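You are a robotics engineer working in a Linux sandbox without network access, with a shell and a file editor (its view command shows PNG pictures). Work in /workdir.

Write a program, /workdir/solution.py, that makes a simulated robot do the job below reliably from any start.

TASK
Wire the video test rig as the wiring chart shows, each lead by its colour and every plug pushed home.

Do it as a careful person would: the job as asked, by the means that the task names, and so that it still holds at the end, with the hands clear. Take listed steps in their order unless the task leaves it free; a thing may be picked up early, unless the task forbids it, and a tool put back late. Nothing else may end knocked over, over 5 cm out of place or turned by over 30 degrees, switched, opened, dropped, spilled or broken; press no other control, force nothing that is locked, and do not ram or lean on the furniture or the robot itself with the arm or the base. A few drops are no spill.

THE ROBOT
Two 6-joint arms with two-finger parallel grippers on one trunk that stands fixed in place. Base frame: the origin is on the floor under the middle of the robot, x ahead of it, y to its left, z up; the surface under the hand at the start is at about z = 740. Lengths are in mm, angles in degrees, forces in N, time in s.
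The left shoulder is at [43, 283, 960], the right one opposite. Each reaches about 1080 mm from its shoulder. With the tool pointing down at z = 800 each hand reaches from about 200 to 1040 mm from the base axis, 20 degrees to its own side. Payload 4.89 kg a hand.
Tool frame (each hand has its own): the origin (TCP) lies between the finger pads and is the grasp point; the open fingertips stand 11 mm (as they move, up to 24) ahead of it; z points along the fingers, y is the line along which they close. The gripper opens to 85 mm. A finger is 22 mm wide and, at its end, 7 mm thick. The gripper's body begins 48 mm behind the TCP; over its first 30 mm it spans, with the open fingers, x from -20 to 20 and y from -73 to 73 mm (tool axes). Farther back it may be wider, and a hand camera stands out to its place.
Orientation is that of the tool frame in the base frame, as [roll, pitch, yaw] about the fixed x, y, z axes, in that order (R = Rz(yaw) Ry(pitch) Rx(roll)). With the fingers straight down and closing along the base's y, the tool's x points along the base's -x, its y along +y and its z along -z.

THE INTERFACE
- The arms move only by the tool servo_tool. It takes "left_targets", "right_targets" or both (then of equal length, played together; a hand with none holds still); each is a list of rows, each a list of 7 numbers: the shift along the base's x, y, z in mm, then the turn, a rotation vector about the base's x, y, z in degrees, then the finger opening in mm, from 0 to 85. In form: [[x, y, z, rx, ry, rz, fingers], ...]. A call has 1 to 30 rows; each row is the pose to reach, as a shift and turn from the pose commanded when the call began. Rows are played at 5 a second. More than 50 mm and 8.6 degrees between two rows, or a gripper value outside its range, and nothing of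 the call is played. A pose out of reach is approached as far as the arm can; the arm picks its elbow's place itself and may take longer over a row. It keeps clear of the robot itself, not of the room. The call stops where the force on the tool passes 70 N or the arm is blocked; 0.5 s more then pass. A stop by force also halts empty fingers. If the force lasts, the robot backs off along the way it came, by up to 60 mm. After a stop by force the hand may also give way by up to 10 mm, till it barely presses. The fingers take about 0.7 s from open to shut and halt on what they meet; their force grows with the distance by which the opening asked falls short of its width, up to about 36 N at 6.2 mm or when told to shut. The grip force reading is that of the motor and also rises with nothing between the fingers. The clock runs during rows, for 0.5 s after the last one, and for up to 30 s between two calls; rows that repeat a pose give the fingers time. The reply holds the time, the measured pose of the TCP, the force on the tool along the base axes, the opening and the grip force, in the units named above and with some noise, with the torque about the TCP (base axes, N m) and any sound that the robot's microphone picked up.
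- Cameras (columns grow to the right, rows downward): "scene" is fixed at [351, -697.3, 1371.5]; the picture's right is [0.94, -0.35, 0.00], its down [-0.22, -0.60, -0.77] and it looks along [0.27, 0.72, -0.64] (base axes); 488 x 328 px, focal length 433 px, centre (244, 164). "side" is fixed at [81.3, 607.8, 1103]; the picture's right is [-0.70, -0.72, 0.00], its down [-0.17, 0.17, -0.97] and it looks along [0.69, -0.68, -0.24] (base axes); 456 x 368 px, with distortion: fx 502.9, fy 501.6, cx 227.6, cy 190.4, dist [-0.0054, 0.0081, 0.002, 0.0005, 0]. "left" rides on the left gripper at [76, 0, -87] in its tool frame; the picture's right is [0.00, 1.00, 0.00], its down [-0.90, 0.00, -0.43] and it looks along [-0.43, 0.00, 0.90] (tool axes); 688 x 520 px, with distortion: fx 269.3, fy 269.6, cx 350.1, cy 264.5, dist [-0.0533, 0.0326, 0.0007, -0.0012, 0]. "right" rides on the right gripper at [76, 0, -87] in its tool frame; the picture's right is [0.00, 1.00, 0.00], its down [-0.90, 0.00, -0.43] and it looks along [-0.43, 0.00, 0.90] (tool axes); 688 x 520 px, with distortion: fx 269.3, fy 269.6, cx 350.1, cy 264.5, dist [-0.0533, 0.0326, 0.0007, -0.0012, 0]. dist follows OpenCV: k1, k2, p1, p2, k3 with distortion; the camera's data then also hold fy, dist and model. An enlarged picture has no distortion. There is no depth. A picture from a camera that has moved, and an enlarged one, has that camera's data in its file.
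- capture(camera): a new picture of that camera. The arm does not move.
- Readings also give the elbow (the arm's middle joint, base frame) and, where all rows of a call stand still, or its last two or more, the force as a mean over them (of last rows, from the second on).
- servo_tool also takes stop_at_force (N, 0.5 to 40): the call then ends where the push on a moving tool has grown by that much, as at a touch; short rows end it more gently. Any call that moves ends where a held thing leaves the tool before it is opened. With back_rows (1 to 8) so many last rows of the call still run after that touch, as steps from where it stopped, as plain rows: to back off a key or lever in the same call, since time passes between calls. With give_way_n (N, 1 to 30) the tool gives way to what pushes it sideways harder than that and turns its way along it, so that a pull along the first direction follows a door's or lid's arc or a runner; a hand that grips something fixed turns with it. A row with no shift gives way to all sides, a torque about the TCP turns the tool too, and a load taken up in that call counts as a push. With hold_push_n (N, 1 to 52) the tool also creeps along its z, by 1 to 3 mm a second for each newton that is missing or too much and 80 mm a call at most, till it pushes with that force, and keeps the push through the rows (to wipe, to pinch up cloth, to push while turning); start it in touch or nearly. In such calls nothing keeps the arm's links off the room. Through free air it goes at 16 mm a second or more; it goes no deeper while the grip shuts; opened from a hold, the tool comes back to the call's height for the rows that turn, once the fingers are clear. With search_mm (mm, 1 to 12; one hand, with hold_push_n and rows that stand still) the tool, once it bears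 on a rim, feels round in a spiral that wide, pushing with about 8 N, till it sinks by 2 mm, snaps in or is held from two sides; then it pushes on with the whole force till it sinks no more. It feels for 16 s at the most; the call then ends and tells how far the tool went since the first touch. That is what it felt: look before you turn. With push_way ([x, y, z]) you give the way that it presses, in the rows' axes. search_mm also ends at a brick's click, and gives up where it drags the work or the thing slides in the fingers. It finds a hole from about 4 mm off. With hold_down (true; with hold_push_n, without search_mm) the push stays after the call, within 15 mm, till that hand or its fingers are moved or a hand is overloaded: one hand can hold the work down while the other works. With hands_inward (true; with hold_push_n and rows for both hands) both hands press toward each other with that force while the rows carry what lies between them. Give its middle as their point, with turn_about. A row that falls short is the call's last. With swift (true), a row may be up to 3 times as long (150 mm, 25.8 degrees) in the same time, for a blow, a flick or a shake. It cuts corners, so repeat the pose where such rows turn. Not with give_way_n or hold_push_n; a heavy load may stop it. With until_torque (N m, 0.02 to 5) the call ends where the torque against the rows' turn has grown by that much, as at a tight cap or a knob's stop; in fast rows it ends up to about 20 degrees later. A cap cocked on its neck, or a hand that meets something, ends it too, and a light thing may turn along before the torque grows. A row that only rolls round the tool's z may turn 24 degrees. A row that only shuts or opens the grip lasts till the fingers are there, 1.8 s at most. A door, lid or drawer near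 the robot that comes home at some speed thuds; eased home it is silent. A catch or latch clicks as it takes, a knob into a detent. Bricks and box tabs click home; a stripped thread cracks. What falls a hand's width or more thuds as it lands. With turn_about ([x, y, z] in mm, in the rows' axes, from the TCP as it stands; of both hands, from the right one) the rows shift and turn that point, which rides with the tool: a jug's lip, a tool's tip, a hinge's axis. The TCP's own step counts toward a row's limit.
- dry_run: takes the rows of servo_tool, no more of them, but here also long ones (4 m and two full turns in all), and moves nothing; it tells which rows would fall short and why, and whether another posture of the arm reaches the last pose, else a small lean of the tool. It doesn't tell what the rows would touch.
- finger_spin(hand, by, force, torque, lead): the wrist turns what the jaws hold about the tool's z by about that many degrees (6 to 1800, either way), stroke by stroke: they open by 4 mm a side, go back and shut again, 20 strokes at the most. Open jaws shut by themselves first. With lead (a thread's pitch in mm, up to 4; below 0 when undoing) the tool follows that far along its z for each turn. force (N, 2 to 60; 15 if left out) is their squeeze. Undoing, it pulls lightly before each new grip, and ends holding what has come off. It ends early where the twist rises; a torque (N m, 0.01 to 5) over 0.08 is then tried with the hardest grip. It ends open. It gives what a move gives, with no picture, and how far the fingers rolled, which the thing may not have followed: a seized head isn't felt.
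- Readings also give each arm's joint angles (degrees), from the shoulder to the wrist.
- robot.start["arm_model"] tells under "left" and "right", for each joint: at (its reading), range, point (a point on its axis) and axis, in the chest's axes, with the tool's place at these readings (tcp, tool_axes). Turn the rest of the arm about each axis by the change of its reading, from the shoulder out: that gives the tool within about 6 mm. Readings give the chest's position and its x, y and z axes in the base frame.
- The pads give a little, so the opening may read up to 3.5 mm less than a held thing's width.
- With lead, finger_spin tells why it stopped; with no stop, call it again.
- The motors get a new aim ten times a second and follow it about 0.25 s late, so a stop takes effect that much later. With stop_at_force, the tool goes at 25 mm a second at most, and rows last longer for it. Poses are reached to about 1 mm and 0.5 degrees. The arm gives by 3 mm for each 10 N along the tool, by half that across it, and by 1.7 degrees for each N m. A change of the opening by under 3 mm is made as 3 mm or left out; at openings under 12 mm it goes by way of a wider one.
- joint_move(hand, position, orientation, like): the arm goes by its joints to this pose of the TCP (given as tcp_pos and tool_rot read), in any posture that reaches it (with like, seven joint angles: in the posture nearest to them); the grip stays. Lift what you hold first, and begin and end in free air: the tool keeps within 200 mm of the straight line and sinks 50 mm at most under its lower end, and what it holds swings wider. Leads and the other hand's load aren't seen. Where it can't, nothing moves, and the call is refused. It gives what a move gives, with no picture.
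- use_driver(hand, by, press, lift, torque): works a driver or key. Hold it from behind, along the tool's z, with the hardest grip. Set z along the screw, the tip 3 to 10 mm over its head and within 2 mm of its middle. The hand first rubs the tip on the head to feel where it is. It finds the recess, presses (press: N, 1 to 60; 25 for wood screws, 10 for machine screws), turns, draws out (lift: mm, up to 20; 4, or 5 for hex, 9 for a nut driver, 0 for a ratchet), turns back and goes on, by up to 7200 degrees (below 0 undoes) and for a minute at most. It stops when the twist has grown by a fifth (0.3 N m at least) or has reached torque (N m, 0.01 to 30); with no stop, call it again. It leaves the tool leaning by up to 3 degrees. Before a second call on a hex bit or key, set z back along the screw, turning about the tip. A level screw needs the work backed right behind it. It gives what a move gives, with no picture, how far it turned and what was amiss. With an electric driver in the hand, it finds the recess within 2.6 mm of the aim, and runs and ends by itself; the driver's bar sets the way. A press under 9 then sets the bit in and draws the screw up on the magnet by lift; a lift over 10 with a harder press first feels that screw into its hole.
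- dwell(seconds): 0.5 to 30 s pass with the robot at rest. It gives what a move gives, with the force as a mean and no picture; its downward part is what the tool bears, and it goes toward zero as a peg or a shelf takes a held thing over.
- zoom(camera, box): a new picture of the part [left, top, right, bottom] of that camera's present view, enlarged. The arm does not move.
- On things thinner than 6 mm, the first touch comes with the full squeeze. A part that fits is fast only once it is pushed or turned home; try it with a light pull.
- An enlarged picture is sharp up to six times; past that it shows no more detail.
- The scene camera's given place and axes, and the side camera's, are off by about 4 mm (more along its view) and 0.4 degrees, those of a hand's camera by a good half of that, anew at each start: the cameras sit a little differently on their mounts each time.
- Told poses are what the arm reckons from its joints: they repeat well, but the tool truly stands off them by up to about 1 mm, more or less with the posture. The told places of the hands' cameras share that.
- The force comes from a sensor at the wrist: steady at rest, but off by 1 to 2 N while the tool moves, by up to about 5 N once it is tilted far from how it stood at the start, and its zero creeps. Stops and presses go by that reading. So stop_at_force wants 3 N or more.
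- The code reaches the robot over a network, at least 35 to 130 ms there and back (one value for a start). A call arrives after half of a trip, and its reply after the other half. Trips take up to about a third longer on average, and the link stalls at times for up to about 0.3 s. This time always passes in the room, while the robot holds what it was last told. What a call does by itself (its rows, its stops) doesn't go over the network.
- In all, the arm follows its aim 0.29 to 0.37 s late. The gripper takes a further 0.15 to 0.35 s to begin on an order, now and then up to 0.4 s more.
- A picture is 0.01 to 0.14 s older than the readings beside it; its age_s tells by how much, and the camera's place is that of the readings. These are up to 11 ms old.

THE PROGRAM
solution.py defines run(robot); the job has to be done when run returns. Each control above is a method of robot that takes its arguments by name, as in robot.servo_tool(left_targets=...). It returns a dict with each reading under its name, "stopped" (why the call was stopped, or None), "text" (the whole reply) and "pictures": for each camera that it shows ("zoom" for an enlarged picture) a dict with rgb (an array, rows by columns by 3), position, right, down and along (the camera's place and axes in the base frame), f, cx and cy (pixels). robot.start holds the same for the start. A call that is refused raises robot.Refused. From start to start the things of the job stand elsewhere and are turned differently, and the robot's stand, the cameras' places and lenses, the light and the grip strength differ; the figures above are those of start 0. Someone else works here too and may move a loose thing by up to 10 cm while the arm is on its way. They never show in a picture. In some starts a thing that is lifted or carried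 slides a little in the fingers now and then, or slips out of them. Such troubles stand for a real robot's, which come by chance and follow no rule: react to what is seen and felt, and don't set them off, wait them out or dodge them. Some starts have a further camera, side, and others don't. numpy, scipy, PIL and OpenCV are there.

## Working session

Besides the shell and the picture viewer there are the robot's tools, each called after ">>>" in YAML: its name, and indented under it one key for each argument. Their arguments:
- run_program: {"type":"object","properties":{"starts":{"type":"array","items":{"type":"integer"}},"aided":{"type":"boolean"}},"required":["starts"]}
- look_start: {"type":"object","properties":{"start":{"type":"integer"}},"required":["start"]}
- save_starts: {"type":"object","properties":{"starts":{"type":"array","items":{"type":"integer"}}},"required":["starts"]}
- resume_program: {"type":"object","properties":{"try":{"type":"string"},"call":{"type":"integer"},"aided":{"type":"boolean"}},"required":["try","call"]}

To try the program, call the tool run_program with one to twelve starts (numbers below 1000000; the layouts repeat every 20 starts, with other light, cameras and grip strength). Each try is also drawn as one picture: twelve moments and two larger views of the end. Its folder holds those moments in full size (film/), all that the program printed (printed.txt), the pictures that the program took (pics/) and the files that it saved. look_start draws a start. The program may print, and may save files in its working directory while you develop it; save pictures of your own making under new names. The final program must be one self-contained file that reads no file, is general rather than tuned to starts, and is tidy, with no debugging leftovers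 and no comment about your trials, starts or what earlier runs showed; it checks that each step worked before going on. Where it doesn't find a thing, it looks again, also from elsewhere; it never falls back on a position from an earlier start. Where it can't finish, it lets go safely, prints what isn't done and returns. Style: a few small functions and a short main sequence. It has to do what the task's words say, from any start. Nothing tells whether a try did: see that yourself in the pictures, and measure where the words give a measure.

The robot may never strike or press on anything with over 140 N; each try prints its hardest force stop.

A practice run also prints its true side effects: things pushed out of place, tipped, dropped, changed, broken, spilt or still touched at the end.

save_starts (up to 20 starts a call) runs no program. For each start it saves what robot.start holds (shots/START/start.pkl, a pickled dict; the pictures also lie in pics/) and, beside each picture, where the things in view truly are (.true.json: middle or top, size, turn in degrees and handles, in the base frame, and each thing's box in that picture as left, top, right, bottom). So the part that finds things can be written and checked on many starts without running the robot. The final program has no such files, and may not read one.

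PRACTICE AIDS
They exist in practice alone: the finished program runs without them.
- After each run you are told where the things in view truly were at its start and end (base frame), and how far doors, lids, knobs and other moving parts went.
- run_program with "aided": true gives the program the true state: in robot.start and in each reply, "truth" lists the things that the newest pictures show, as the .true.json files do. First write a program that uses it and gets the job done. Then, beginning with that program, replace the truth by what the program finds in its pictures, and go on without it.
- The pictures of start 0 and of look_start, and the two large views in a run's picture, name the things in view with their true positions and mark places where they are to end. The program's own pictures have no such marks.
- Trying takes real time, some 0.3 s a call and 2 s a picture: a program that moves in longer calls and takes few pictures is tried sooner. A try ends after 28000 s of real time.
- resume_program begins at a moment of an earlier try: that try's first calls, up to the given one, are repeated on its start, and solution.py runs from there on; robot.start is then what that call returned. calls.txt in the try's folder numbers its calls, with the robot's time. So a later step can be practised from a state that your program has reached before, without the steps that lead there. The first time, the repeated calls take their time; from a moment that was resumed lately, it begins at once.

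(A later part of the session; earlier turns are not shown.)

```bash
cd /workdir && cp sol_v3.py solution.py && cat p4.py p5.py
```

```text
# ---------------------------------------------------------------- the survey
# The rig's frame lies on the mat below the row of sockets, with x into the boxes and y to the left.

class Failure(Exception):
    """A step that the job can't do without has not worked."""


@dataclass(eq=False)
class Socket:
    pose: np.ndarray
    colour: str
    filled: bool = False


def move_both(arms, rig, place, pitch):
    """Takes the hands to a place left of the rig's middle and to its mirror image."""
    arms.move({hand: rig @ frame(np.multiply(place, (1, side, 1)), pitch=pitch) @ FINGERS_DOWN
               for hand, side in HANDS.items()})


def look_both(arms, rig, aim):
    """Pictures from the hands of a point left of the rig's middle and of its mirror image."""
    return [arms.look(hand, apply(rig, np.multiply(aim, (1, side, 1))), 410) for hand, side in HANDS.items()]


def feel_mat(arms, rig, view):
    """The mat's height, by a light touch on its barest place."""
    xs, ys = np.arange(-200, -40), np.arange(0, 320)
    bare = np.pad(likeness(view.flatten(rig, xs, ys), "mat") > 0.5, 1).astype(np.uint8)
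    i, j = np.unravel_index(cv2.distanceTransform(bare, cv2.DIST_L2, 5).argmax(), bare.shape)
    arms.move({"left": rig @ frame((xs[i - 1], ys[j - 1], TIP + 45)) @ FINGERS_DOWN})
    if not any(arms.shift("left", -40 * UP, 2, stop_at_force=4) for _ in range(3)):
        raise Failure("the mat was not felt")
    height = arms.pose("left")[2, 3] - TIP
    arms.shift("left", 100 * UP, 40)
    return height


def find_mat(arms):
    """A first frame for the rig: on the mat, at the middle of the hindmost lead."""
    table = frame((0, 0, TABLE))
    for x, y in (640, 200), (540, 300), (740, 160):
        move_both(arms, table, (x, y, 460), 5)
        if not all(map(arms.calibrate, HANDS)):
            continue
        views = look_both(arms, table, (x + 40, y - 30, 0))
        leads = [distinct([find for view in views for find in find_plugs(view, table, colour, (300, 1100), (-650, 650))
                           if find[0] > 0.85], 50) for colour in COLOURS]
        ends = np.array([[pose[:3, 3] for _, pose in lead] for lead in leads if len(lead) == 2])
        if len(ends) >= 4:
            along = ends[:, 0] - ends[:, 1]
            rig = frame(yaw=np.degrees(np.median(np.arctan(-along[:, 0] / along[:, 1]))))
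            middles = apply(inv(rig), ends.mean(1))
            rig = rig @ frame((middles[:, 0].max(), middles[:, 1].mean(), TABLE))
            rig[2, 3] = feel_mat(arms, rig, views[0])
            return rig
    raise Failure("the leads were not found")


def scan_sockets(arms, rig):
    """Poses of the empty sockets seen so far, the clearest first, from one pair of places after another."""
    finds = []
    for place in (-100, 170, 190), (-130, 230, 220), (-150, 120, 200):
        move_both(arms, rig, place, 25)
        for view in look_both(arms, rig, (10, place[1], SOCKET_HEIGHT)):
            finds += find_sockets(view, rig, (-60, 120), (-420, 420))
        yield [pose for _, pose in distinct(finds, 28)]


def find_row(arms, mat):
    """The rig's frame and the poses of all sockets, from left to right."""
    for poses in scan_sockets(arms, mat):
        points = np.array([pose[:3, 3] for pose in poses[:2 * len(COLOURS)]])
        if len(points) == 2 * len(COLOURS):
            x, y, _ = apply(inv(mat), points).T
            slope, depth = np.polyfit(y, x, 1)
            middle = (y.max() + y.min()) / 2
            rig = mat @ frame((depth + slope * middle, middle, 0), -np.degrees(np.arctan(slope)))
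            return rig, [frame(point, yaw_of(rig)) for point in points[np.argsort(-y)]]
    raise Failure("not all sockets were found")


def find_again(arms, rig, sockets):
    """Takes note of where the empty sockets are now, in case a box has shifted."""
    sought = [socket for socket in sockets if not socket.filled]
    for poses in scan_sockets(arms, rig):
        for pose, socket in product(poses, sought):
            if socket in sought and abs(across(socket.pose, pose)) < 15 and distance(socket.pose, pose) < 40:
                socket.pose = pose
                sought.remove(socket)
        if not sought:
            return


def survey(arms):
    """The rig's frame, and its sockets with the colours that the chart gives them."""
    rig, poses = find_row(arms, find_mat(arms))
    for x, z in (-150, 330), (-200, 380), (-130, 280):
        arms.move({"left": rig @ frame((x, 30, z), pitch=62) @ FINGERS_DOWN,
                   "right": rig @ frame((-150, -280, 250)) @ FINGERS_DOWN})
        dots = chart_dots(arms.look("left", apply(rig, (200, 30, 260)), 330))
        colours = dots and read_chart(*dots, [across(rig, pose) for pose in poses])
        if colours:
            return rig, [Socket(pose, colour) for pose, colour in zip(poses, colours)]
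    raise Failure("the chart could not be read")


def overviews(arms, rig):
    """Pictures of the mat and the sockets from both hands, from one pair of places after another."""
    for place in (-80, 190, 250), (-60, 260, 300), (-110, 120, 300):
        move_both(arms, rig, place, -5)
        yield look_both(arms, rig, (-140, place[1], 0))


def find_loose(arms, rig, sockets, colour):
    """The middles of a lead's loose plugs, from left to right."""
    finds, filled = [], [socket.pose for socket in sockets if socket.colour == colour and socket.filled]
    for views in overviews(arms, rig):
        finds += [find for view in views for find in find_plugs(view, rig, colour, (-330, -14), (-420, 420))
                  if all(distance(find[1], socket) > 60 for socket in filled)]
        finds = distinct(finds, 28)[:2 - len(filled)]
        if len(filled) + sum(score > 0.65 for score, _ in finds) == 2:
            break
    return sorted((pose for _, pose in finds), key=lambda pose: -across(rig, pose))


def wiring_order(arms, rig, sockets):
    """The colours so ordered that no plugged lead loops round a loose plug; else the hindmost comes first."""
    loose = {colour: find_loose(arms, rig, sockets, colour) for colour in COLOURS}

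    def cost(colour):
        left, right = (across(rig, socket.pose) for socket in sockets if socket.colour == colour)
        ys = np.array([across(rig, plug) for other in loose if other != colour for plug in loose[other]])
        covered = np.maximum(np.minimum(left - ys, ys - right) + 30, 0).sum()
        return covered - 0.01 * sum((inv(rig) @ plug)[0, 3] for plug in loose[colour])

    while loose:
        colour = min(loose, key=cost)
        del loose[colour]
        yield colour


def inspect(arms, rig, sockets):
    """For each socket, how far its plug is seen to stand short of home; infinite where none is seen."""
    gaps = np.full(len(sockets), np.inf)
    for views in overviews(arms, rig):
        for (k, socket), view in product(enumerate(sockets), views):
            if abs(across(rig, socket.pose) - across(rig, frame(view.position))) < 200:
                plug, contrast = fit_plug([view], socket.colour, socket.pose @ frame((-3, 0, 0)), (4, 2, 0, 0, 0, 0))
                if contrast > 0.25 and distance(plug, socket.pose) < PIN:
                    gaps[k] = min(gaps[k], -(inv(socket.pose) @ plug)[0, 3])
        if gaps.max() < HOME:
            break
    return gaps


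# ---------------------------------------------------------------- picking up

def clearance(tool, points):
    """About how far points stay from the open gripper and its camera."""
    x, y, z = apply(inv(tool), points).T
    height = TIP - z
    half_width = np.interp(height, (5, 7, 39, 48, 90, 100, 112), (18, 24.5, 24.5, 42, 65, 65, 42))
    half_depth = np.interp(height, (36, 40, 58, 62, 112, 120), (11, 16, 16, 20, 20, 38))
    gripper = np.max([abs(x) - half_depth, abs(y) - half_width, -height], 0)
    camera = np.max([abs(x - 48) - 48, abs(y) - 18, 100 - height], 0)
    return np.minimum(gripper, camera).min(initial=99)


def obstacles(view, rig, sockets, colour, plug):
    """Points on the boxes' fronts and the plugs in them, and points on other leads round a plug."""
    wall = grid(np.arange(0, 160, 5), across(rig, plug) + np.arange(-120, 121, 5))
    solid = [apply(rig @ frame(pitch=90), wall.reshape(-1, 3))]
    solid += [apply(s.pose, circle(x, RADIUS)) for s in sockets if s.filled for x in range(-45, 0, 5)]
    xs, ys = np.arange(-50, 20), np.arange(-35, 36)
    below = frame((*plug[:2, 3], rig[2, 3] + CORD), yaw_of(plug))
    flat, spots, cords = view.flatten(below, xs, ys), grid(xs, ys), []
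    for other in (socket for socket in sockets if socket.colour != colour):
        seen = (cv2.blur(likeness(flat, other.colour), (3, 3)) > 0.7) & (abs(spots[..., 1]) > 3)
        cords += [apply(below, spots[seen] + height * UP) for height in ((0, 30) if other.filled else (0,))]
    return np.vstack(solid), np.vstack(cords)


def flanked(plug, cords):
    """Whether a cord runs along a plug, so near that fingers reaching down to the mat would pinch it too."""
    x, y, _ = apply(inv(plug), cords).T
    near = (-BODY < x) & (x < 0) & (abs(y) < OPEN / 2 + 2)
    return any(len(set(x[near & side].round())) > 20 for side in (y < 0, y > 0))


def astride(rig, plug, along, lean, pitch):
    """The tool pose with the open fingers on both sides of a plug, down to its underside or the mat."""
    tips = plug @ frame((along - GRIP_AT, -lean / 8, 0), 0, lean, pitch)
    room = apply(tips, grid((-11, 11), (-18, 18)))[..., 2].min() - rig[2, 3]
    return tips @ frame(UP * (TIP - min(room / tips[2, 2], RADIUS))) @ FINGERS_DOWN


def plan_grasp(rig, plug, solid, cords):
    """Where the fingers land, where they slide to before they shut, and where the plug then lies.

    Next to the boxes the hand lands leaning, and draws the plug out to where it can stand upright.
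    Where a cord crosses the plug it lands beside that, and sweeps it off on its way along the plug.
    """
    def landing_cost(along, lean, pitch):
        tool = astride(rig, plug, along, lean, pitch)
        return (0.03 * abs(along) + 0.2 * abs(lean) + 0.02 * abs(pitch - PITCH) + 0.005 * abs(lean * pitch)
                - min(clearance(tool, solid), 3) - 0.4 * min(clearance(tool, cords), 2))

    def drawn(by):
        return frame(-by * rig[:3, 0]) @ plug

    def grasp_cost(by, lean, pitch):
        return (0.1 * by + 0.1 * abs(lean) + 0.1 * abs(pitch - PITCH)
                - min(clearance(astride(rig, drawn(by), 0, lean, pitch), solid), 4))

    landing = min(product(range(-30, 31, 5), range(-16, 17, 2), (PITCH, 25, 0, -15)), key=lambda o: landing_cost(*o))
    by, lean, pitch = min(product(range(0, 90, 3), (0, -3, 3), (PITCH, 10, 20)), key=lambda o: grasp_cost(*o))
    return astride(rig, plug, *landing), astride(rig, drawn(by), 0, lean, pitch), drawn(by)


def in_hand(pitch, x=0, z=TIP - 4):
    """A plug's pose in the frame of a tool that holds it at that pitch, at x and z of that frame."""
    return frame((x, 0, z)) @ FINGERS_DOWN @ frame(pitch=-pitch) @ frame((GRIP_AT, 0, 0))


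def hover(middle):
    """The tool pose that has the camera straight above a plug's middle."""
    return middle @ frame((70, 0, 190)) @ FINGERS_DOWN


def locate(arms, rig, colour, hand, middle):
    """A view from above and the pose of the plug below the hand, measured from two places, or None."""
    above = arms.look(hand, middle[:3, 3], 150)
    arms.shift(hand, -np.copysign(80, middle[:3, 1] @ rig[:3, 0]) * middle[:3, 1], 40)
    aside = arms.look(hand, middle[:3, 3], 150)
    for views in (above, aside), (aside, above):
        near = find_plugs(views[0], frame((*middle[:2, 3], rig[2, 3])), colour, (-45, 45), (-45, 45))
        plug, contrast = fit_loose(views, colour, near[0][1]) if near else (None, 0)
        if contrast > 0.25:
            flat = apply(plug, (-BODY / 2, 0, 0))[2] < rig[2, 3] + RADIUS + 2
            return above, frame((*plug[:2, 3], rig[2, 3] + RADIUS), yaw_of(plug)) if flat else plug
    return None


def set_down(arms, hand, goal):
    """Lowers the fingers to a pose, or till they touch. Tells whether they got within a cord's thickness of it."""
    arms.shift(hand, (goal - arms.pose(hand))[:3, 3] + 4 * goal[:3, 2], 2, stop_at_force=4)
    x, y, z = (inv(goal) @ arms.pose(hand))[:3, 3]
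    return z > -7.5 and np.hypot(x, y) < 4


def draw_out(arms, hand, by):
    """Moves the plug between the fingers over the mat, held lest they ride up on it. Tells whether it came freely."""
    arms.grip(hand, 0)
    stopped = arms.shift(hand, by + 0.5 * UP, 3, stop_at_force=7)
    arms.grip(hand, OPEN)
    return not stopped


def close_on(arms, hand, landing, grasp, shallow):
    """Slides the fingers from where they landed to the grasp, and shuts them. Tells whether they hold a plug."""
    if distance(landing, grasp) > 2:
        arms.move({hand: frame((arms.pose(hand)[2, 3] - landing[2, 3] + 0.5) * UP) @ grasp}, 3)
        set_down(arms, hand, grasp)
    if shallow:
        arms.move({hand: frame(CORD * UP) @ grasp})
    arms.grip(hand, 0)
    return arms.holds(hand)


def let_go(arms, hand):
    arms.grip(hand, 19)
    arms.shift(hand, -110 * arms.pose(hand)[:3, 2], 25)
    arms.gap[hand] = OPEN


def pick(arms, rig, sockets, colour, hand, middle):
    """Takes the plug below the hand. Returns its pose in the tool's frame, or None."""
    view, plug = locate(arms, rig, colour, hand, middle) or (None, None)
    if plug is None or min(distance(plug, socket.pose) for socket in sockets) < PIN:
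        return None
    solid, cords = obstacles(view, rig, sockets, colour, plug)
    landing, grasp, drawn = plan_grasp(rig, plug, solid, cords)
    approach = ({hand: landing @ frame(-height * UP)} for height in (175, 45))
    if (all(arms.move(goal, 20, stop_at_force=10) for goal in approach)
            and set_down(arms, hand, landing)
            and (distance(plug, drawn) < 5 or draw_out(arms, hand, (drawn - plug)[:3, 3]))
            and close_on(arms, hand, landing, grasp, flanked(plug, cords))):
        held = inv(arms.pose(hand)) @ drawn
        x, _, z = apply(held, (-GRIP_AT, 0, 0))
        return in_hand(np.degrees(np.arctan2(held[2, 0], -held[0, 0])), x, z)
    let_go(arms, hand)
    return None


def put_down(arms, tools, keep=None):
    """Lays what the hands hold on the mat, with the tools at about those poses. One hand may keep its hold."""
    for height in 85, 25:
        arms.move({hand: frame((height if arms.holds(hand) else 85) * UP) @ tools[hand] for hand in tools}, 25)
    for hand in (hand for hand in tools if hand != keep):
        if arms.holds(hand):
            set_down(arms, hand, tools[hand])
        let_go(arms, hand)


def step_aside(arms, rig, hand, poses):
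    """Takes an idle hand to where it leaves the other one free at all those poses."""
    side = HANDS[hand]
    y = side * max(250, APART + 80 + max(side * across(rig, pose) for pose in poses))
    arms.move({hand: rig @ frame((-130, y, 250)) @ FINGERS_DOWN})


def take(arms, rig, sockets, empty, lift):
    """Takes a lead's loose ends, both if they lie far enough apart. Returns each hand's plug pose in it.

    If one end is hidden or hemmed in, the other one is only lifted that high and laid back, which draws it out.
    """
    colour = empty[0].colour
    middles = find_loose(arms, rig, sockets, colour)
    if not middles:
        return {}
    hands = list(HANDS)
    if across(rig, middles[0]) - across(rig, middles[-1]) < APART:
        hands.sort(key=lambda hand: -HANDS[hand] * (middles[0] + empty[0].pose)[1, 3])
        step_aside(arms, rig, hands.pop(), middles[:1] + [socket.pose for socket in empty])
    arms.move({hand: hover(middle) for hand, middle in zip(hands, middles)})
    picked = {hand: pick(arms, rig, sockets, colour, hand, middle) for hand, middle in zip(hands, middles)}
    held = {hand: plug for hand, plug in picked.items() if plug is not None}
    if held and (len(held) < len(hands) or len(middles) < len(empty)):
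        grasps = {hand: arms.pose(hand) for hand in held}
        arms.move({hand: frame(lift * UP) @ tool for hand, tool in grasps.items()}, stop_at_force=7)
        put_down(arms, grasps)
        return {}
    return held


# ---------------------------------------------------------------- plugging in

def before(socket, held, lean, gap, above=0):
    """The tool pose that has the held plug's tip a gap before a socket."""
    return socket.pose @ frame((-PIN - gap, 0, above), lean=lean) @ inv(held)


def choose_lean(arms, hand, held, socket):
    """The least roll about the plug's axis with which the arm reaches a socket."""
    leans = -HANDS[hand] * np.array([0, 8, 16, 24])
    return next((lean for lean in leans if arms.reaches(hand, before(socket, held, lean, -PIN - 10, 60))), 0)


def lay_anew(arms, rig, held, grasps, hand, other):
    """Frees a snagged lead: the other hand puts its end back, and this one draws it out and lays it on top."""
    side = HANDS[hand]
    top, end = (rig @ frame((-130, side * y, z), -side * 90) @ inv(held[hand]) for y, z in ((280, 520), (-200, RADIUS)))
    put_down(arms, grasps, keep=hand)
    step_aside(arms, rig, other, [end])
    put_down(arms, {hand: end if arms.move({hand: top}, stop_at_force=7) else grasps[hand]})


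def carry(arms, rig, held, places, free):
    """Carries the held plugs over the other leads to places before the boxes. Puts them back if that fails.

    A lead that is free at both ends is first drawn out from under the ones that are plugged in.
    """
    grasps = {hand: arms.pose(hand) for hand in held}
    slack = 12 * (len(held) - 1) * rig[:3, 1]
    legs = [{hand: frame(60 * UP - HANDS[hand] * slack) @ tool for hand, tool in grasps.items()}]
    if free:
        legs += [{hand: frame(180 * UP - (195 + (inv(rig) @ tool)[0, 3]) * rig[:3, 0]) @ tool
                  for hand, tool in grasps.items()}]
    legs += [{hand: rig @ frame((x, places[hand], z)) @ inv(held[hand]) for hand in held}
             for x, z in ((-110, 190), (-PIN - STANDOFF, 120))]
    if all(arms.move(goals, 28, stop_at_force=7) and all(map(arms.holds, held)) for goals in legs):
        return True
    if all(hand in held and arms.holds(hand) and distance(arms.pose(hand), grasps[hand]) > 20 for hand in HANDS):
        lay_anew(arms, rig, held, grasps, *sorted(held, key=lambda hand: -HANDS[hand] * places[hand]))
    else:
        put_down(arms, grasps)
    return False


def line_up(arms, hand, held, socket, lean):
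    """Measures the held plug and its socket in the same pictures. Returns the plug's pose in the hand, or None."""
    for _ in range(4):
        arms.move({hand: before(socket, held, lean, STANDOFF)}, 20)
        if not arms.holds(hand):
            break
        tool = arms.pose(hand)
        view = arms.look(hand, apply(tool @ held, (-GRIP_AT, 0, 0)), 160)
        plug, plug_contrast = fit_held(view, socket.colour, tool @ held)
        ring, ring_contrast = fit_socket(arms.look(hand, socket.pose[:3, 3], 116), socket.pose, (2, 3, 1.5, 0, 0, 0))
        if plug_contrast > 0.18:
            held = inv(tool) @ plug
        if ring_contrast > 0.25:
            socket.pose = ring
            if plug_contrast > 0.18 and abs(across(ring, plug)) < 1.5:
                return held
    return None


def depth(arms, hand, held, socket):
    """How far the held plug's pin has come into a socket."""
    return (inv(socket.pose) @ arms.pose(hand) @ held)[0, 3] + PIN


def enter(arms, hand, held, socket, lean):
    """Puts the held plug's pin into the socket, feeling for the hole if need be. Tells whether it is in."""
    forward = socket.pose[:3, 0]
    for gap in 10, 6, 3:
        arms.move({hand: before(socket, held, lean, gap)}, 5)
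    arms.shift(hand, (PIN + 7) * forward, 1, stop_at_force=8)
    if -4 < depth(arms, hand, held, socket) < 6:
        arms.shift(hand, 0 * forward, hold_push_n=10, search_mm=4, push_way=forward.tolist())
    if depth(arms, hand, held, socket) > 3:
        return True
    arms.shift(hand, -10 * forward)
    return False


def rock(arms, hand, socket, turn):
    """Tips the held plug about the socket's mouth, while pushing it."""
    rows = [[0, 0, 0, *(angle * socket.pose[:3, 1]).tolist(), 0] for angle in np.linspace(0, turn, 13)[1:]]
    arms.servo(**{hand + "_targets": rows}, hold_push_n=20, push_way=socket.pose[:3, 0].tolist(),
               turn_about=(socket.pose - arms.pose(hand))[:3, 3].tolist())


def press_home(arms, hand, held, socket, lean):
    """Pushes the held plug on till it snaps in. One that jams is rocked, and then gripped anew."""
    snaps = arms.snaps
    for force in 22, 26, 30:
        arms.shift(hand, 20 * socket.pose[:3, 0], 1, stop_at_force=force)
        for turn in 5, -10, 15, -20:
            if arms.snaps == snaps and depth(arms, hand, held, socket) < PIN - 1:
                rock(arms, hand, socket, turn)
        if arms.snaps > snaps:
            return
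        reached, held = depth(arms, hand, held, socket), in_hand(PITCH)
        arms.grip(hand, 19)
        arms.move({hand: before(socket, held, lean, -min(reached, 9))}, 5)
        arms.grip(hand, 0)
        if not arms.holds(hand):
            return


def insert(arms, hand, held, socket):
    """Plugs the held plug in and lets it go, or lays it on the mat. Tells whether it snapped in."""
    snaps, lean = arms.snaps, choose_lean(arms, hand, held, socket)
    arms.move({hand: before(socket, held, lean, STANDOFF, 80)}, 30)
    for _ in range(3):
        seen = line_up(arms, hand, held, socket, lean)
        if seen is not None and enter(arms, hand, seen, socket, lean):
            if arms.snaps == snaps:
                press_home(arms, hand, seen, socket, lean)
            let_go(arms, hand)
            return arms.snaps > snaps
    put_down(arms, {hand: before(socket, held, 0, 90, RADIUS - SOCKET_HEIGHT)})
    return False


def plug_in(arms, rig, held, empty):
    """Brings the held plugs to their sockets and plugs them in, the outer one while the other one waits."""
    goals = {"left": empty[0], "right": empty[-1]}
    places = {hand: across(rig, goals[hand].pose) for hand in held}
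    first, *waiting = sorted(held, key=lambda hand: -HANDS[hand] * places[hand])
    for hand in waiting:
        places[hand] = places[first] + HANDS[hand] * max(APART, places["left"] - places["right"])
    if carry(arms, rig, held, places, len(empty) == 2):
        goals[first].filled = insert(arms, first, held[first], goals[first])
        for hand in waiting:
            step_aside(arms, rig, first, [goals[hand].pose])
            goals[hand].filled = insert(arms, hand, held[hand], goals[hand])


def wire(arms, rig, sockets, colour):
    """Plugs both ends of a lead in, taking up anew whatever is still loose."""
    for attempt in range(10):
        empty = [socket for socket in sockets if socket.colour == colour and not socket.filled]
        if not empty:
            return
        if attempt:
            find_again(arms, rig, sockets)
        held = take(arms, rig, sockets, empty, 100 + 35 * attempt)
        if held:
            plug_in(arms, rig, held, empty)


def give_up(arms):
    """Lowers what the hands hold till it touches, lets it go, and raises them."""
    for hand in HANDS:
        if arms.holds(hand):
            arms.shift(hand, (TABLE - arms.pose(hand)[2, 3]) * UP, 4, stop_at_force=4)
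        let_go(arms, hand)


def run(robot):
    arms = Arms(robot)
    try:
        rig, sockets = survey(arms)
        for colour in wiring_order(arms, rig, sockets):
            wire(arms, rig, sockets, colour)
        for socket, gap in zip(sockets, inspect(arms, rig, sockets)):
            if gap > HOME or not socket.filled:
                print(f"Not done: one {socket.colour} plug is not home in its socket.")
    except (Failure, robot.Refused) as trouble:
        print(f"Not done: the wiring, since {trouble}.")
        give_up(arms)
```

```bash
cd /workdir && cat p1.py p2.py p3.py
```

```text
"""Wires the video test rig as its chart shows.

The hand cameras find the leads and the row of sockets, and read the chart. Lead by lead, the hands take both plugs,
carry them over the other leads, line each one up with its socket by sight, and push it in till it snaps.
"""
from dataclasses import dataclass
from itertools import combinations, product

import cv2
import numpy as np
from numpy.linalg import inv, norm
from scipy.spatial.transform import Rotation

HANDS = {"left": 1, "right": -1}      # and the sign of y on their side
UP = np.array([0.0, 0.0, 1.0])
FINGERS_DOWN = np.diag([-1.0, 1.0, -1.0, 1.0])

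# A plug's frame has its origin on the body's front face and x along the pin (mm).
PIN, BODY, RADIUS = 13.5, 30.0, 6.5
CORD = 4.5              # a cord's thickness
GRIP_AT = 17.0          # the fingers' middle, behind the front face
HOLE, RING = 2.1, 5.6    # radii of a socket's hole and of its bright ring
SOCKET_HEIGHT = 42.3    # above the mat
OPEN = 22.0             # finger opening that straddles one plug
TIP = 24.1              # fingertips ahead of the TCP at that opening
PITCH = 14              # the fingers point this much forward as they take a plug
STANDOFF = 18           # between pin and socket while both are measured
HOME = 5                # a plug that stands out by less is home
APART = 210             # the least distance between the hands
TABLE = 745             # the table's height, roughly
HUES = {"red": (1, 12), "orange": (24, 11), "yellow": (49, 14),      # middle and half range (degrees)
        "green": (132, 22), "blue": (224, 16), "purple": (272, 24)}
COLOURS = [*HUES, "white"]


# ---------------------------------------------------------------- geometry

def frame(point=(0, 0, 0), yaw=0.0, lean=0.0, pitch=0.0):
    """Pose at a point, turned about z (yaw), then its own x (lean), then nose up (pitch)."""
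    pose = np.eye(4)
    pose[:3, :3] = Rotation.from_euler("ZXY", [yaw, lean, -pitch], degrees=True).as_matrix()
    pose[:3, 3] = point
    return pose


def apply(pose, points):
    return np.asarray(points, float) @ pose[:3, :3].T + pose[:3, 3]


def grid(xs, ys):
    """Points of the xy plane: a row for each x, a column for each y."""
    return np.stack(np.meshgrid(xs, ys, [0.0], indexing="ij"), -1)[:, :, 0]


def distance(pose, other):
    return norm(pose[:3, 3] - other[:3, 3])


def across(rig, pose):
    """How far to the left a pose lies in the rig's frame."""
    return (inv(rig) @ pose)[1, 3]


def yaw_of(pose):
    return np.degrees(np.arctan2(pose[1, 0], pose[0, 0]))


def coordinates(tool, middle):
    """Position, yaw, lean and pitch of a tool pose, the yaw within half a turn of a middle."""
    yaw, lean, pitch = Rotation.from_matrix((tool @ FINGERS_DOWN)[:3, :3]).as_euler("ZXY", degrees=True)
    return np.array([*tool[:3, 3], middle + (yaw - middle + 180) % 360 - 180, lean, -pitch])


def circle(x, radius, count=8):
    """Corners of a regular polygon round the x axis, with a flat side up."""
    angles = (np.arange(count) + 0.5) * 2 * np.pi / count
    reach = radius / np.cos(np.pi / count)
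    return np.stack([np.full(count, x), reach * np.cos(angles), reach * np.sin(angles)], 1)


PLUG_BODY = np.vstack([circle(0, 5.5), circle(-1, RADIUS), circle(3 - BODY, RADIUS), circle(-BODY, 5.2)])
PLUG_TAIL = np.vstack([circle(-BODY, 3.9, 16), circle(-BODY - 10, 2.8, 16)])
PLUG_PIN = np.vstack([circle(0, 1.65, 16), circle(PIN - 1.7, 1.65, 16), circle(PIN, 0.9, 16)])


# ---------------------------------------------------------------- pictures

class View:
    """A picture and the place of its camera."""

    def __init__(self, picture, position, tint):
        self.rgb = develop(picture["rgb"], tint)
        self.position = position
        self.axes = np.array([picture["right"], picture["down"], picture["along"]])
        self.focal, self.centre = picture["f"], np.array([picture["cx"], picture["cy"]])

    def project(self, points):
        local = (points - self.position) @ self.axes.T
        return self.centre + self.focal * local[..., :2] / np.maximum(local[..., 2:], 1.0)

    def flatten(self, pose, xs, ys):
        """The picture as laid onto the xy plane of a pose: a row for each x, a column for each y."""
        return sample(self.rgb, self.project(apply(pose, grid(xs, ys))))


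def sample(image, pixels):
    return cv2.remap(image, pixels.astype(np.float32), None, cv2.INTER_LINEAR, borderMode=cv2.BORDER_REPLICATE)


def brightness(rgb):
    return np.log(rgb.mean(2, dtype=np.float32) + 12)


def ramp(values, zero, one):
    return np.clip((values - zero) / (one - zero), 0, 1)


def likeness(rgb, colour):
    """0 to 1 for each pixel: how much it looks like a lead of that colour."""
    hue, saturation, value = cv2.split(cv2.cvtColor(rgb / 255, cv2.COLOR_RGB2HSV))
    if colour == "white":
        return ramp(saturation, 0.36, 0.2) * ramp(value, 0.42, 0.75)
    if colour == "mat":
        return ramp(abs(hue - 187), 22, 16) * ramp(saturation, 0.2, 0.3) * ramp(value, 0.1, 0.2)
    middle, reach = HUES[colour]
    off = np.abs((hue - middle + 180) % 360 - 180)
    return ramp(off, reach + 3, reach - 3) * ramp(saturation, 0.25, 0.48) * ramp(value, 0.12, 0.27)


def develop(rgb, tint):
    """A picture freed of the camera's tint, and given back the red whose loss in glare turns orange into yellow."""
    raw = rgb.astype(np.float32)
    rgb = raw / tint ** ramp(raw.min(2, keepdims=True), 230, 150)      # white glare has no tint
    exposure = np.percentile(rgb[..., 1] * (likeness(rgb, "mat") > 0.5), 85)
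    lost = (raw[..., 0] > 250) & (raw[..., 2] < 200)
    rgb[lost, 0] += np.maximum(2.3 * exposure - rgb[lost, 0], 0) / 2
    return rgb


def outline(view, pose, solids):
    """Points on the joint outline of convex solids, and the outward normals there in the picture."""
    pixels = [view.project(apply(pose, solid)).astype(np.float32) for solid in solids]
    hulls = [cv2.convexHull(p, returnPoints=False)[:, 0] for p in pixels]
    points, normals = [], []
    for solid, flat, hull in zip(solids, pixels, hulls):
        others = [p[h] for p, h in zip(pixels, hulls) if p is not flat]
        for a, b in zip(hull, np.roll(hull, -1)):
            side = flat[b] - flat[a]
            count = int(np.ceil(norm(side) / 8))
            for t in (np.arange(count) + 0.5) / count:
                if all(cv2.pointPolygonTest(o, (flat[a] + t * side).tolist(), False) < 0 for o in others):
                    points.append(solid[a] + t * (solid[b] - solid[a]))
                    normals.append(np.array([side[1], -side[0]]) / norm(side))
    return np.array(points), np.array(normals)


def fit(sights, pose, spread, blur=1.6):
    """Shifts and turns a model till the images are brightest inside its edges against outside them.

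    A sight is a view, an image made from it, and the model's edges there.
    spread is the doubt along and about the model's own axes (mm, degrees).
    Returns the best pose and the mean contrast across the edges.
    """
    spread = np.array(spread, float) + 1e-6
    mean, cover = np.zeros(6), np.diag(spread ** 2)
    rng = np.random.default_rng(0)
    pixels_per_mm = sights[0][0].focal / norm(pose[:3, 3] - sights[0][0].position)
    for width in np.geomspace(blur * pixels_per_mm, 1.6, 14):
        tries = rng.multivariate_normal(mean, cover, 900)
        turns = Rotation.from_rotvec(tries[:, 3:], degrees=True).as_matrix()
        contrast = 0
        for view, image, (points, normals) in sights:
            pixels = view.project(apply(pose, points @ turns.transpose(0, 2, 1) + tries[:, None, :3]))
            soft = cv2.GaussianBlur(image, (0, 0), width / 1.5)
            step = sample(soft, pixels - width * normals) - sample(soft, pixels + width * normals)
            step = np.clip(step, -0.6, 0.6) if image.ndim == 2 else np.sqrt(norm(step, axis=2))
            contrast = contrast + step.mean(1) / len(sights)
        best = np.argsort(0.001 * ((tries / spread) ** 2).sum(1) - contrast)[:45]
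        mean, cover = tries[best].mean(0), 2.0 * np.cov(tries[best].T)
    change = np.eye(4)
    change[:3, :3], change[:3, 3] = Rotation.from_rotvec(mean[3:], degrees=True).as_matrix(), mean[:3]
    return pose @ change, contrast[best].mean()


def fit_pads(view, tool, gap):
    """How far the pads' grey side faces appear off their place in the tool frame, how clearly, and in what colour."""
    faces = [np.array([[11, side * (gap / 2 + y), z] for y in (1.5, 6.5) for z in (-13.5, 24.0)])
             for side in (-1, 1)]
    points, normals = outline(view, tool, faces)
    clear = points[:, 2] < 11          # nearer the tips, the background borders on the faces
    seen, contrast = fit([(view, brightness(view.rgb), (points[clear], normals[clear]))], tool, (3, 3, 3, 0, 0, 0))
    middles = np.mean(faces, 1)[:, None] + np.outer(np.arange(-15, 15), UP)
    return (inv(tool) @ seen)[:3, 3], contrast, sample(view.rgb, view.project(apply(seen, middles))).mean((0, 1))


# ---------------------------------------------------------------- the robot

class Arms:
    """Both hands: moves to absolute poses, and pictures from their calibrated cameras."""

    def __init__(self, robot):
        self.robot, self.reply, self.snaps = robot, robot.start, 0
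        self.gap, self.tint = dict.fromkeys(HANDS, OPEN), dict.fromkeys(HANDS, 1)
        self.lens, self.mount, self.base = {}, {}, {}
        for hand in HANDS:
            picture, into_tool = robot.start["pictures"][hand], inv(self.pose(hand))
            self.mount[hand] = apply(into_tool, picture["position"])
            axes = np.array([picture["right"], picture["down"], picture["along"]]) @ into_tool[:3, :3].T
            self.lens[hand] = axes, picture["f"], np.array([picture["cx"], picture["cy"]]), picture["rgb"].shape
            self.base[hand] = np.array(robot.start["arm_model"][hand]["point"][0])

    def pose(self, hand):
        pose = frame(self.reply[hand + "_tcp_pos"])
        pose[:3, :3] = Rotation.from_euler("xyz", self.reply[hand + "_tool_rot"], degrees=True).as_matrix()
        return pose

    def ends(self, hand, goal):
        """Position and angles of the tool now and at a goal, the yaws such that the wrist can turn between them."""
        shoulder, *_, wrist = HANDS[hand] * np.array(self.reply[hand + "_joint angles"])
        now, then = (complex(*(pose[:3, 3] - self.base[hand])[:2]) for pose in (self.pose(hand), goal))
        swing = np.angle(then / now, deg=True)
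        return coordinates(self.pose(hand), wrist - shoulder), coordinates(goal, swing - shoulder)

    def paths(self, goals, step, turn=8):
        """For each hand, equally many poses from where it is to its goal."""
        ends = {hand: self.ends(hand, goal) for hand, goal in goals.items()}
        count = int(max(max(norm((b - a)[:3]) / step, np.abs(b - a)[3:].sum() / turn)
                        for a, b in ends.values())) + 1
        return {h: [frame(c[:3], *c[3:]) @ FINGERS_DOWN for c in np.linspace(a, b, count + 1)]
                for h, (a, b) in ends.items()}

    def rows(self, hand, path):
        """The later poses of a path as rows from its first."""
        turns = [Rotation.from_matrix(p[:3, :3] @ path[0][:3, :3].T).as_rotvec(degrees=True) for p in path]
        return [np.r_[p[:3, 3] - path[0][:3, 3], turn, self.gap[hand]].tolist() for p, turn in zip(path, turns)][1:]

    def servo(self, **arguments):
        """Plays rows, counts the snaps that were heard, and tells whether the call was stopped."""
        self.reply = self.robot.servo_tool(**arguments)
        self.snaps += "snap" in self.reply["text"]
        return bool(self.reply["stopped"])

    def move(self, goals, step=40, **options):
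        """Moves the hands together, step mm a row at most. Tells whether that went without a stop."""
        paths = self.paths(goals, step)
        for first in range(0, len(next(iter(paths.values()))) - 1, 20):
            rows = {h + "_targets": self.rows(h, path[first:first + 21]) for h, path in paths.items()}
            if self.servo(**{name: r + r[-1:] for name, r in rows.items()}, **options):
                return False
        return True

    def shift(self, hand, by, step=10, **options):
        """A straight move from the commanded pose. Tells whether it was stopped."""
        count = min(int(norm(by) / step) + 1, 29)
        rows = [np.r_[np.multiply(by, k / count), 0, 0, 0, self.gap[hand]].tolist() for k in range(1, count + 1)]
        return self.servo(**{hand + "_targets": rows + rows[-1:]}, **options)

    def grip(self, hand, gap):
        self.gap[hand] = gap
        self.servo(**{hand + "_targets": [[0, 0, 0, 0, 0, 0, gap]] * 3})

    def holds(self, hand):
        return self.gap[hand] == 0 and abs(self.reply[hand + "_finger_gap"] - 2 * RADIUS) < 2

    def reaches(self, hand, goal):
        path = self.paths({hand: goal}, 400, 60)[hand]
        return "short" not in self.robot.dry_run(**{hand + "_targets": self.rows(hand, path)})["text"]

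    def look(self, hand, point, width):
        """An enlarged picture round a point, width pixels of the full picture wide."""
        tool = self.pose(hand)
        axes, focal, centre, shape = self.lens[hand]
        local = axes @ (apply(inv(tool), point) - self.mount[hand])
        half = np.array([width, width * shape[0] / shape[1]]) / 2
        middle = np.clip(centre + focal * local[:2] / local[2], half, np.array(shape[1::-1]) - half)
        box = np.r_[middle - half, middle + half].round().astype(int).tolist()
        picture = self.robot.zoom(camera=hand, box=box)["pictures"]["zoom"]
        return View(picture, apply(tool, self.mount[hand]), self.tint[hand])

    def calibrate(self, hand):
        """Corrects the camera's place on the hand and its tint from how it sees the finger pads."""
        tool, self.tint[hand] = self.pose(hand), 1
        view = self.look(hand, apply(tool, (11, 0, 4)), 130)
        for _ in range(2):
            offset, contrast, grey = fit_pads(view, tool, self.reply[hand + "_finger_gap"])
            if contrast < 0.2:
                return False
            self.mount[hand], self.tint[hand] = self.mount[hand] - offset, grey / grey[1]
            view.position = apply(tool, self.mount[hand])
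        return True


# ---------------------------------------------------------------- finding things

def distinct(finds, apart):
    """Of (score, pose) pairs, the best ones that lie apart from each other."""
    kept = []
    for score, pose in sorted(finds, key=lambda find: -find[0]):
        if all(distance(pose, other) > apart for _, other in kept):
            kept.append((score, pose))
    return kept


def mat_area(view):
    """1 for the pixels within the mat's outline, else 0."""
    bare = cv2.morphologyEx((likeness(view.rgb, "mat") > 0.5).astype(np.uint8), cv2.MORPH_OPEN, np.ones((5, 5)))
    patches = cv2.findContours(bare, cv2.RETR_EXTERNAL, cv2.CHAIN_APPROX_SIMPLE)[0]
    patches = [p for p in patches if cv2.contourArea(p) > 0.01 * bare.size]
    return cv2.fillConvexPoly(bare * 0, cv2.convexHull(np.vstack(patches)), 1) if patches else bare


# Round a plug's middle, seen from above: its two flanks, its tail, and the free room beside and before it.
ZONES = np.array([grid(np.linspace(*xs, 7), ys).reshape(-1, 3) for xs, ys in (
    ((-13, 13), (3.2, 5.2)), ((-13, 13), (-3.2, -5.2)), ((-26, -17), (-2, 2)),
    ((-13, 13), (10, 13)), ((-13, 13), (-10, -13)), ((18, 25), (-3.5, 3.5)))])


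def find_plugs(view, mat, colour, xs, ys):
    """Scores and middles of the plugs of a colour that lie within xs and ys of the mat's frame."""
    image = likeness(view.rgb, colour) * mat_area(view)
    spots = apply(mat, grid(np.arange(*xs, 1.5), np.arange(*ys, 1.5)) + UP * RADIUS)
    spots = spots[sample(cv2.blur(image, (5, 5)), view.project(spots)) > 0.6][:30000]
    finds = []
    for yaw in range(0, 360, 10) if len(spots) else ():
        pixels = view.project(spots[:, None] + apply(frame(yaw=yaw), ZONES.reshape(-1, 3)))
        left, right, tail, *room = sample(image, pixels).reshape(len(spots), len(ZONES), -1).mean(2).T
        scores = np.minimum(left, right) * (0.7 + 0.3 * tail) - 0.5 * np.max(room, 0)
        finds += [(score, frame(spot, yaw)) for score, spot in zip(scores[scores > 0.5], spots[scores > 0.5])]
    return distinct(finds, 28)


def fit_plug(views, colour, pose, spread):
    """The pose of a plug refined by its outline, and how clearly that shows."""
    sights = [(view, likeness(view.rgb, colour), outline(view, pose, [PLUG_BODY, PLUG_TAIL])) for view in views]
    return fit(sights, pose, spread)


def fit_loose(views, colour, middle):
    """The same for a plug that may rest on other leads, from its middle as the first view has it on the mat."""
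    ray = views[0].position - middle[:3, 3]
    guesses = [frame(height * ray / ray[2]) @ middle @ frame((BODY / 2, 0, 0)) for height in (0, 12, 24, 36)]
    pose, _ = max((fit_plug(views, colour, guess, (2, 2, 4, 0, 10, 6)) for guess in guesses), key=lambda f: f[1])
    return fit_plug(views, colour, pose, (1, 1, 2, 0, 4, 2))


def fit_held(view, colour, pose):
    """The same for a plug between the pads, which may have slid or tipped: by its colour, then by its edges."""
    def refine(image, start, groups, spread, blur):
        points, normals = (np.vstack(parts) for parts in zip(*(outline(view, start, solids) for solids in groups)))
        free = (abs(points[:, 1]) < RADIUS - 0.1) | (points[:, 0] < 4 - BODY)     # the pads mirror the rest
        return fit([(view, image, (points[free], normals[free]))], start, spread, blur)

    def by_colour(slide, tip):
        start = pose @ frame((slide - GRIP_AT, 0, 0), pitch=tip) @ frame((GRIP_AT, 0, 0))
        return refine(likeness(view.rgb, colour), start, [[PLUG_BODY, PLUG_TAIL]], (4, 0.2, 0.5, 0, 3, 0), 1.6)

    best, contrast = by_colour(0, 0)
    if contrast < 0.25:
        best, contrast = max((by_colour(*guess) for guess in product((0, 8), range(-24, 25, 8))), key=lambda f: f[1])
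    groups = [PLUG_BODY, PLUG_TAIL, PLUG_PIN], [PLUG_BODY[PLUG_BODY[:, 2] > RADIUS - 0.1]], [PLUG_BODY[-8:]]
    return refine(view.rgb / 255, best, groups, (1.5, 0.2, 1.0, 0, 2, 0.5), 0.6)[0], contrast


def find_sockets(view, rig, depths, ys):
    """Scores and poses of the empty sockets that face the robot, within depths and ys of the rig's frame."""
    zs, ys = np.arange(-7, 7.1, 0.5), np.arange(*ys, 0.5)
    radius = np.hypot(*np.meshgrid(zs, zs))
    pattern = cv2.GaussianBlur(((radius > HOLE) & (radius < RING)).astype(np.float32), (0, 0), 1)
    mask, finds = (radius < RING + 1).astype(np.float32), []
    for depth in np.arange(*depths, 0.75):
        strip = brightness(view.flatten(rig @ frame((depth, 0, SOCKET_HEIGHT), pitch=90), zs, ys))
        scores = cv2.matchTemplate(strip, pattern, cv2.TM_CCOEFF_NORMED, mask=mask)[0]
        finds += [(score, rig @ frame((depth, y + 7, SOCKET_HEIGHT)))
                  for score, y in zip(scores, ys) if 0.62 < score < 1]
    return distinct(finds, 28)


def fit_socket(view, pose, spread):
    """The pose of a socket refined by its ring and hole, and how clearly they show."""
    (ring, outward), (hole, inward) = (outline(view, pose, [circle(0, r, 16)]) for r in (RING, HOLE))
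    edges = np.vstack([ring, hole]), np.vstack([outward, -inward])
    return fit([(view, brightness(view.rgb), edges)], pose, spread)


def chart_dots(view):
    """Columns and hues of the chart's row of coloured dots, from left to right, or None."""
    balanced = (cv2.blur(view.rgb, (3, 3)) / np.median(view.rgb, (0, 1))).astype(np.float32)
    chroma, hue = np.ptp(balanced, axis=2), (cv2.cvtColor(balanced, cv2.COLOR_RGB2HSV)[..., 0] + 30) % 360
    for least, size in product((0.2, 0.14), (9, 7, 11)):
        disc = cv2.getStructuringElement(cv2.MORPH_ELLIPSE, (size, size))
        strong = (chroma > np.maximum(least, cv2.dilate(chroma, disc) / 2)).astype(np.uint8)
        boxes, middles = cv2.connectedComponentsWithStats(cv2.morphologyEx(strong, cv2.MORPH_OPEN, disc))[2:]
        dots = middles[boxes[:, 2:4].max(1) < 2.4 * size].round().astype(int)
        dots = max((dots[abs(dots[:, 1] - v) < size] for _, v in dots), key=len, default=[])
        if len(dots) == 2 * len(HUES):
            us, vs = dots[np.argsort(-dots[:, 0])].T
            if np.diff(np.sort(hue[vs, us]))[::2].max() < 12:
                return us, hue[vs, us]
    return None


def read_chart(columns, hues, ys):
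    """The colour that the chart gives to each socket, whose places ys run from left to right, or None."""
    colours = [COLOURS[rank // 2] for rank in np.argsort(np.argsort(hues))]
    # White dots hardly show on the paper: they are the two that the drawing, made to scale, leaves over.
    misfit, white = min((np.polyfit(columns, np.delete(ys, pair), 1, full=True)[1][0], pair)
                        for pair in combinations(range(len(ys)), 2))
    for place in white:
        colours.insert(place, "white")
    return colours if misfit < len(columns) * 6 ** 2 else None
```

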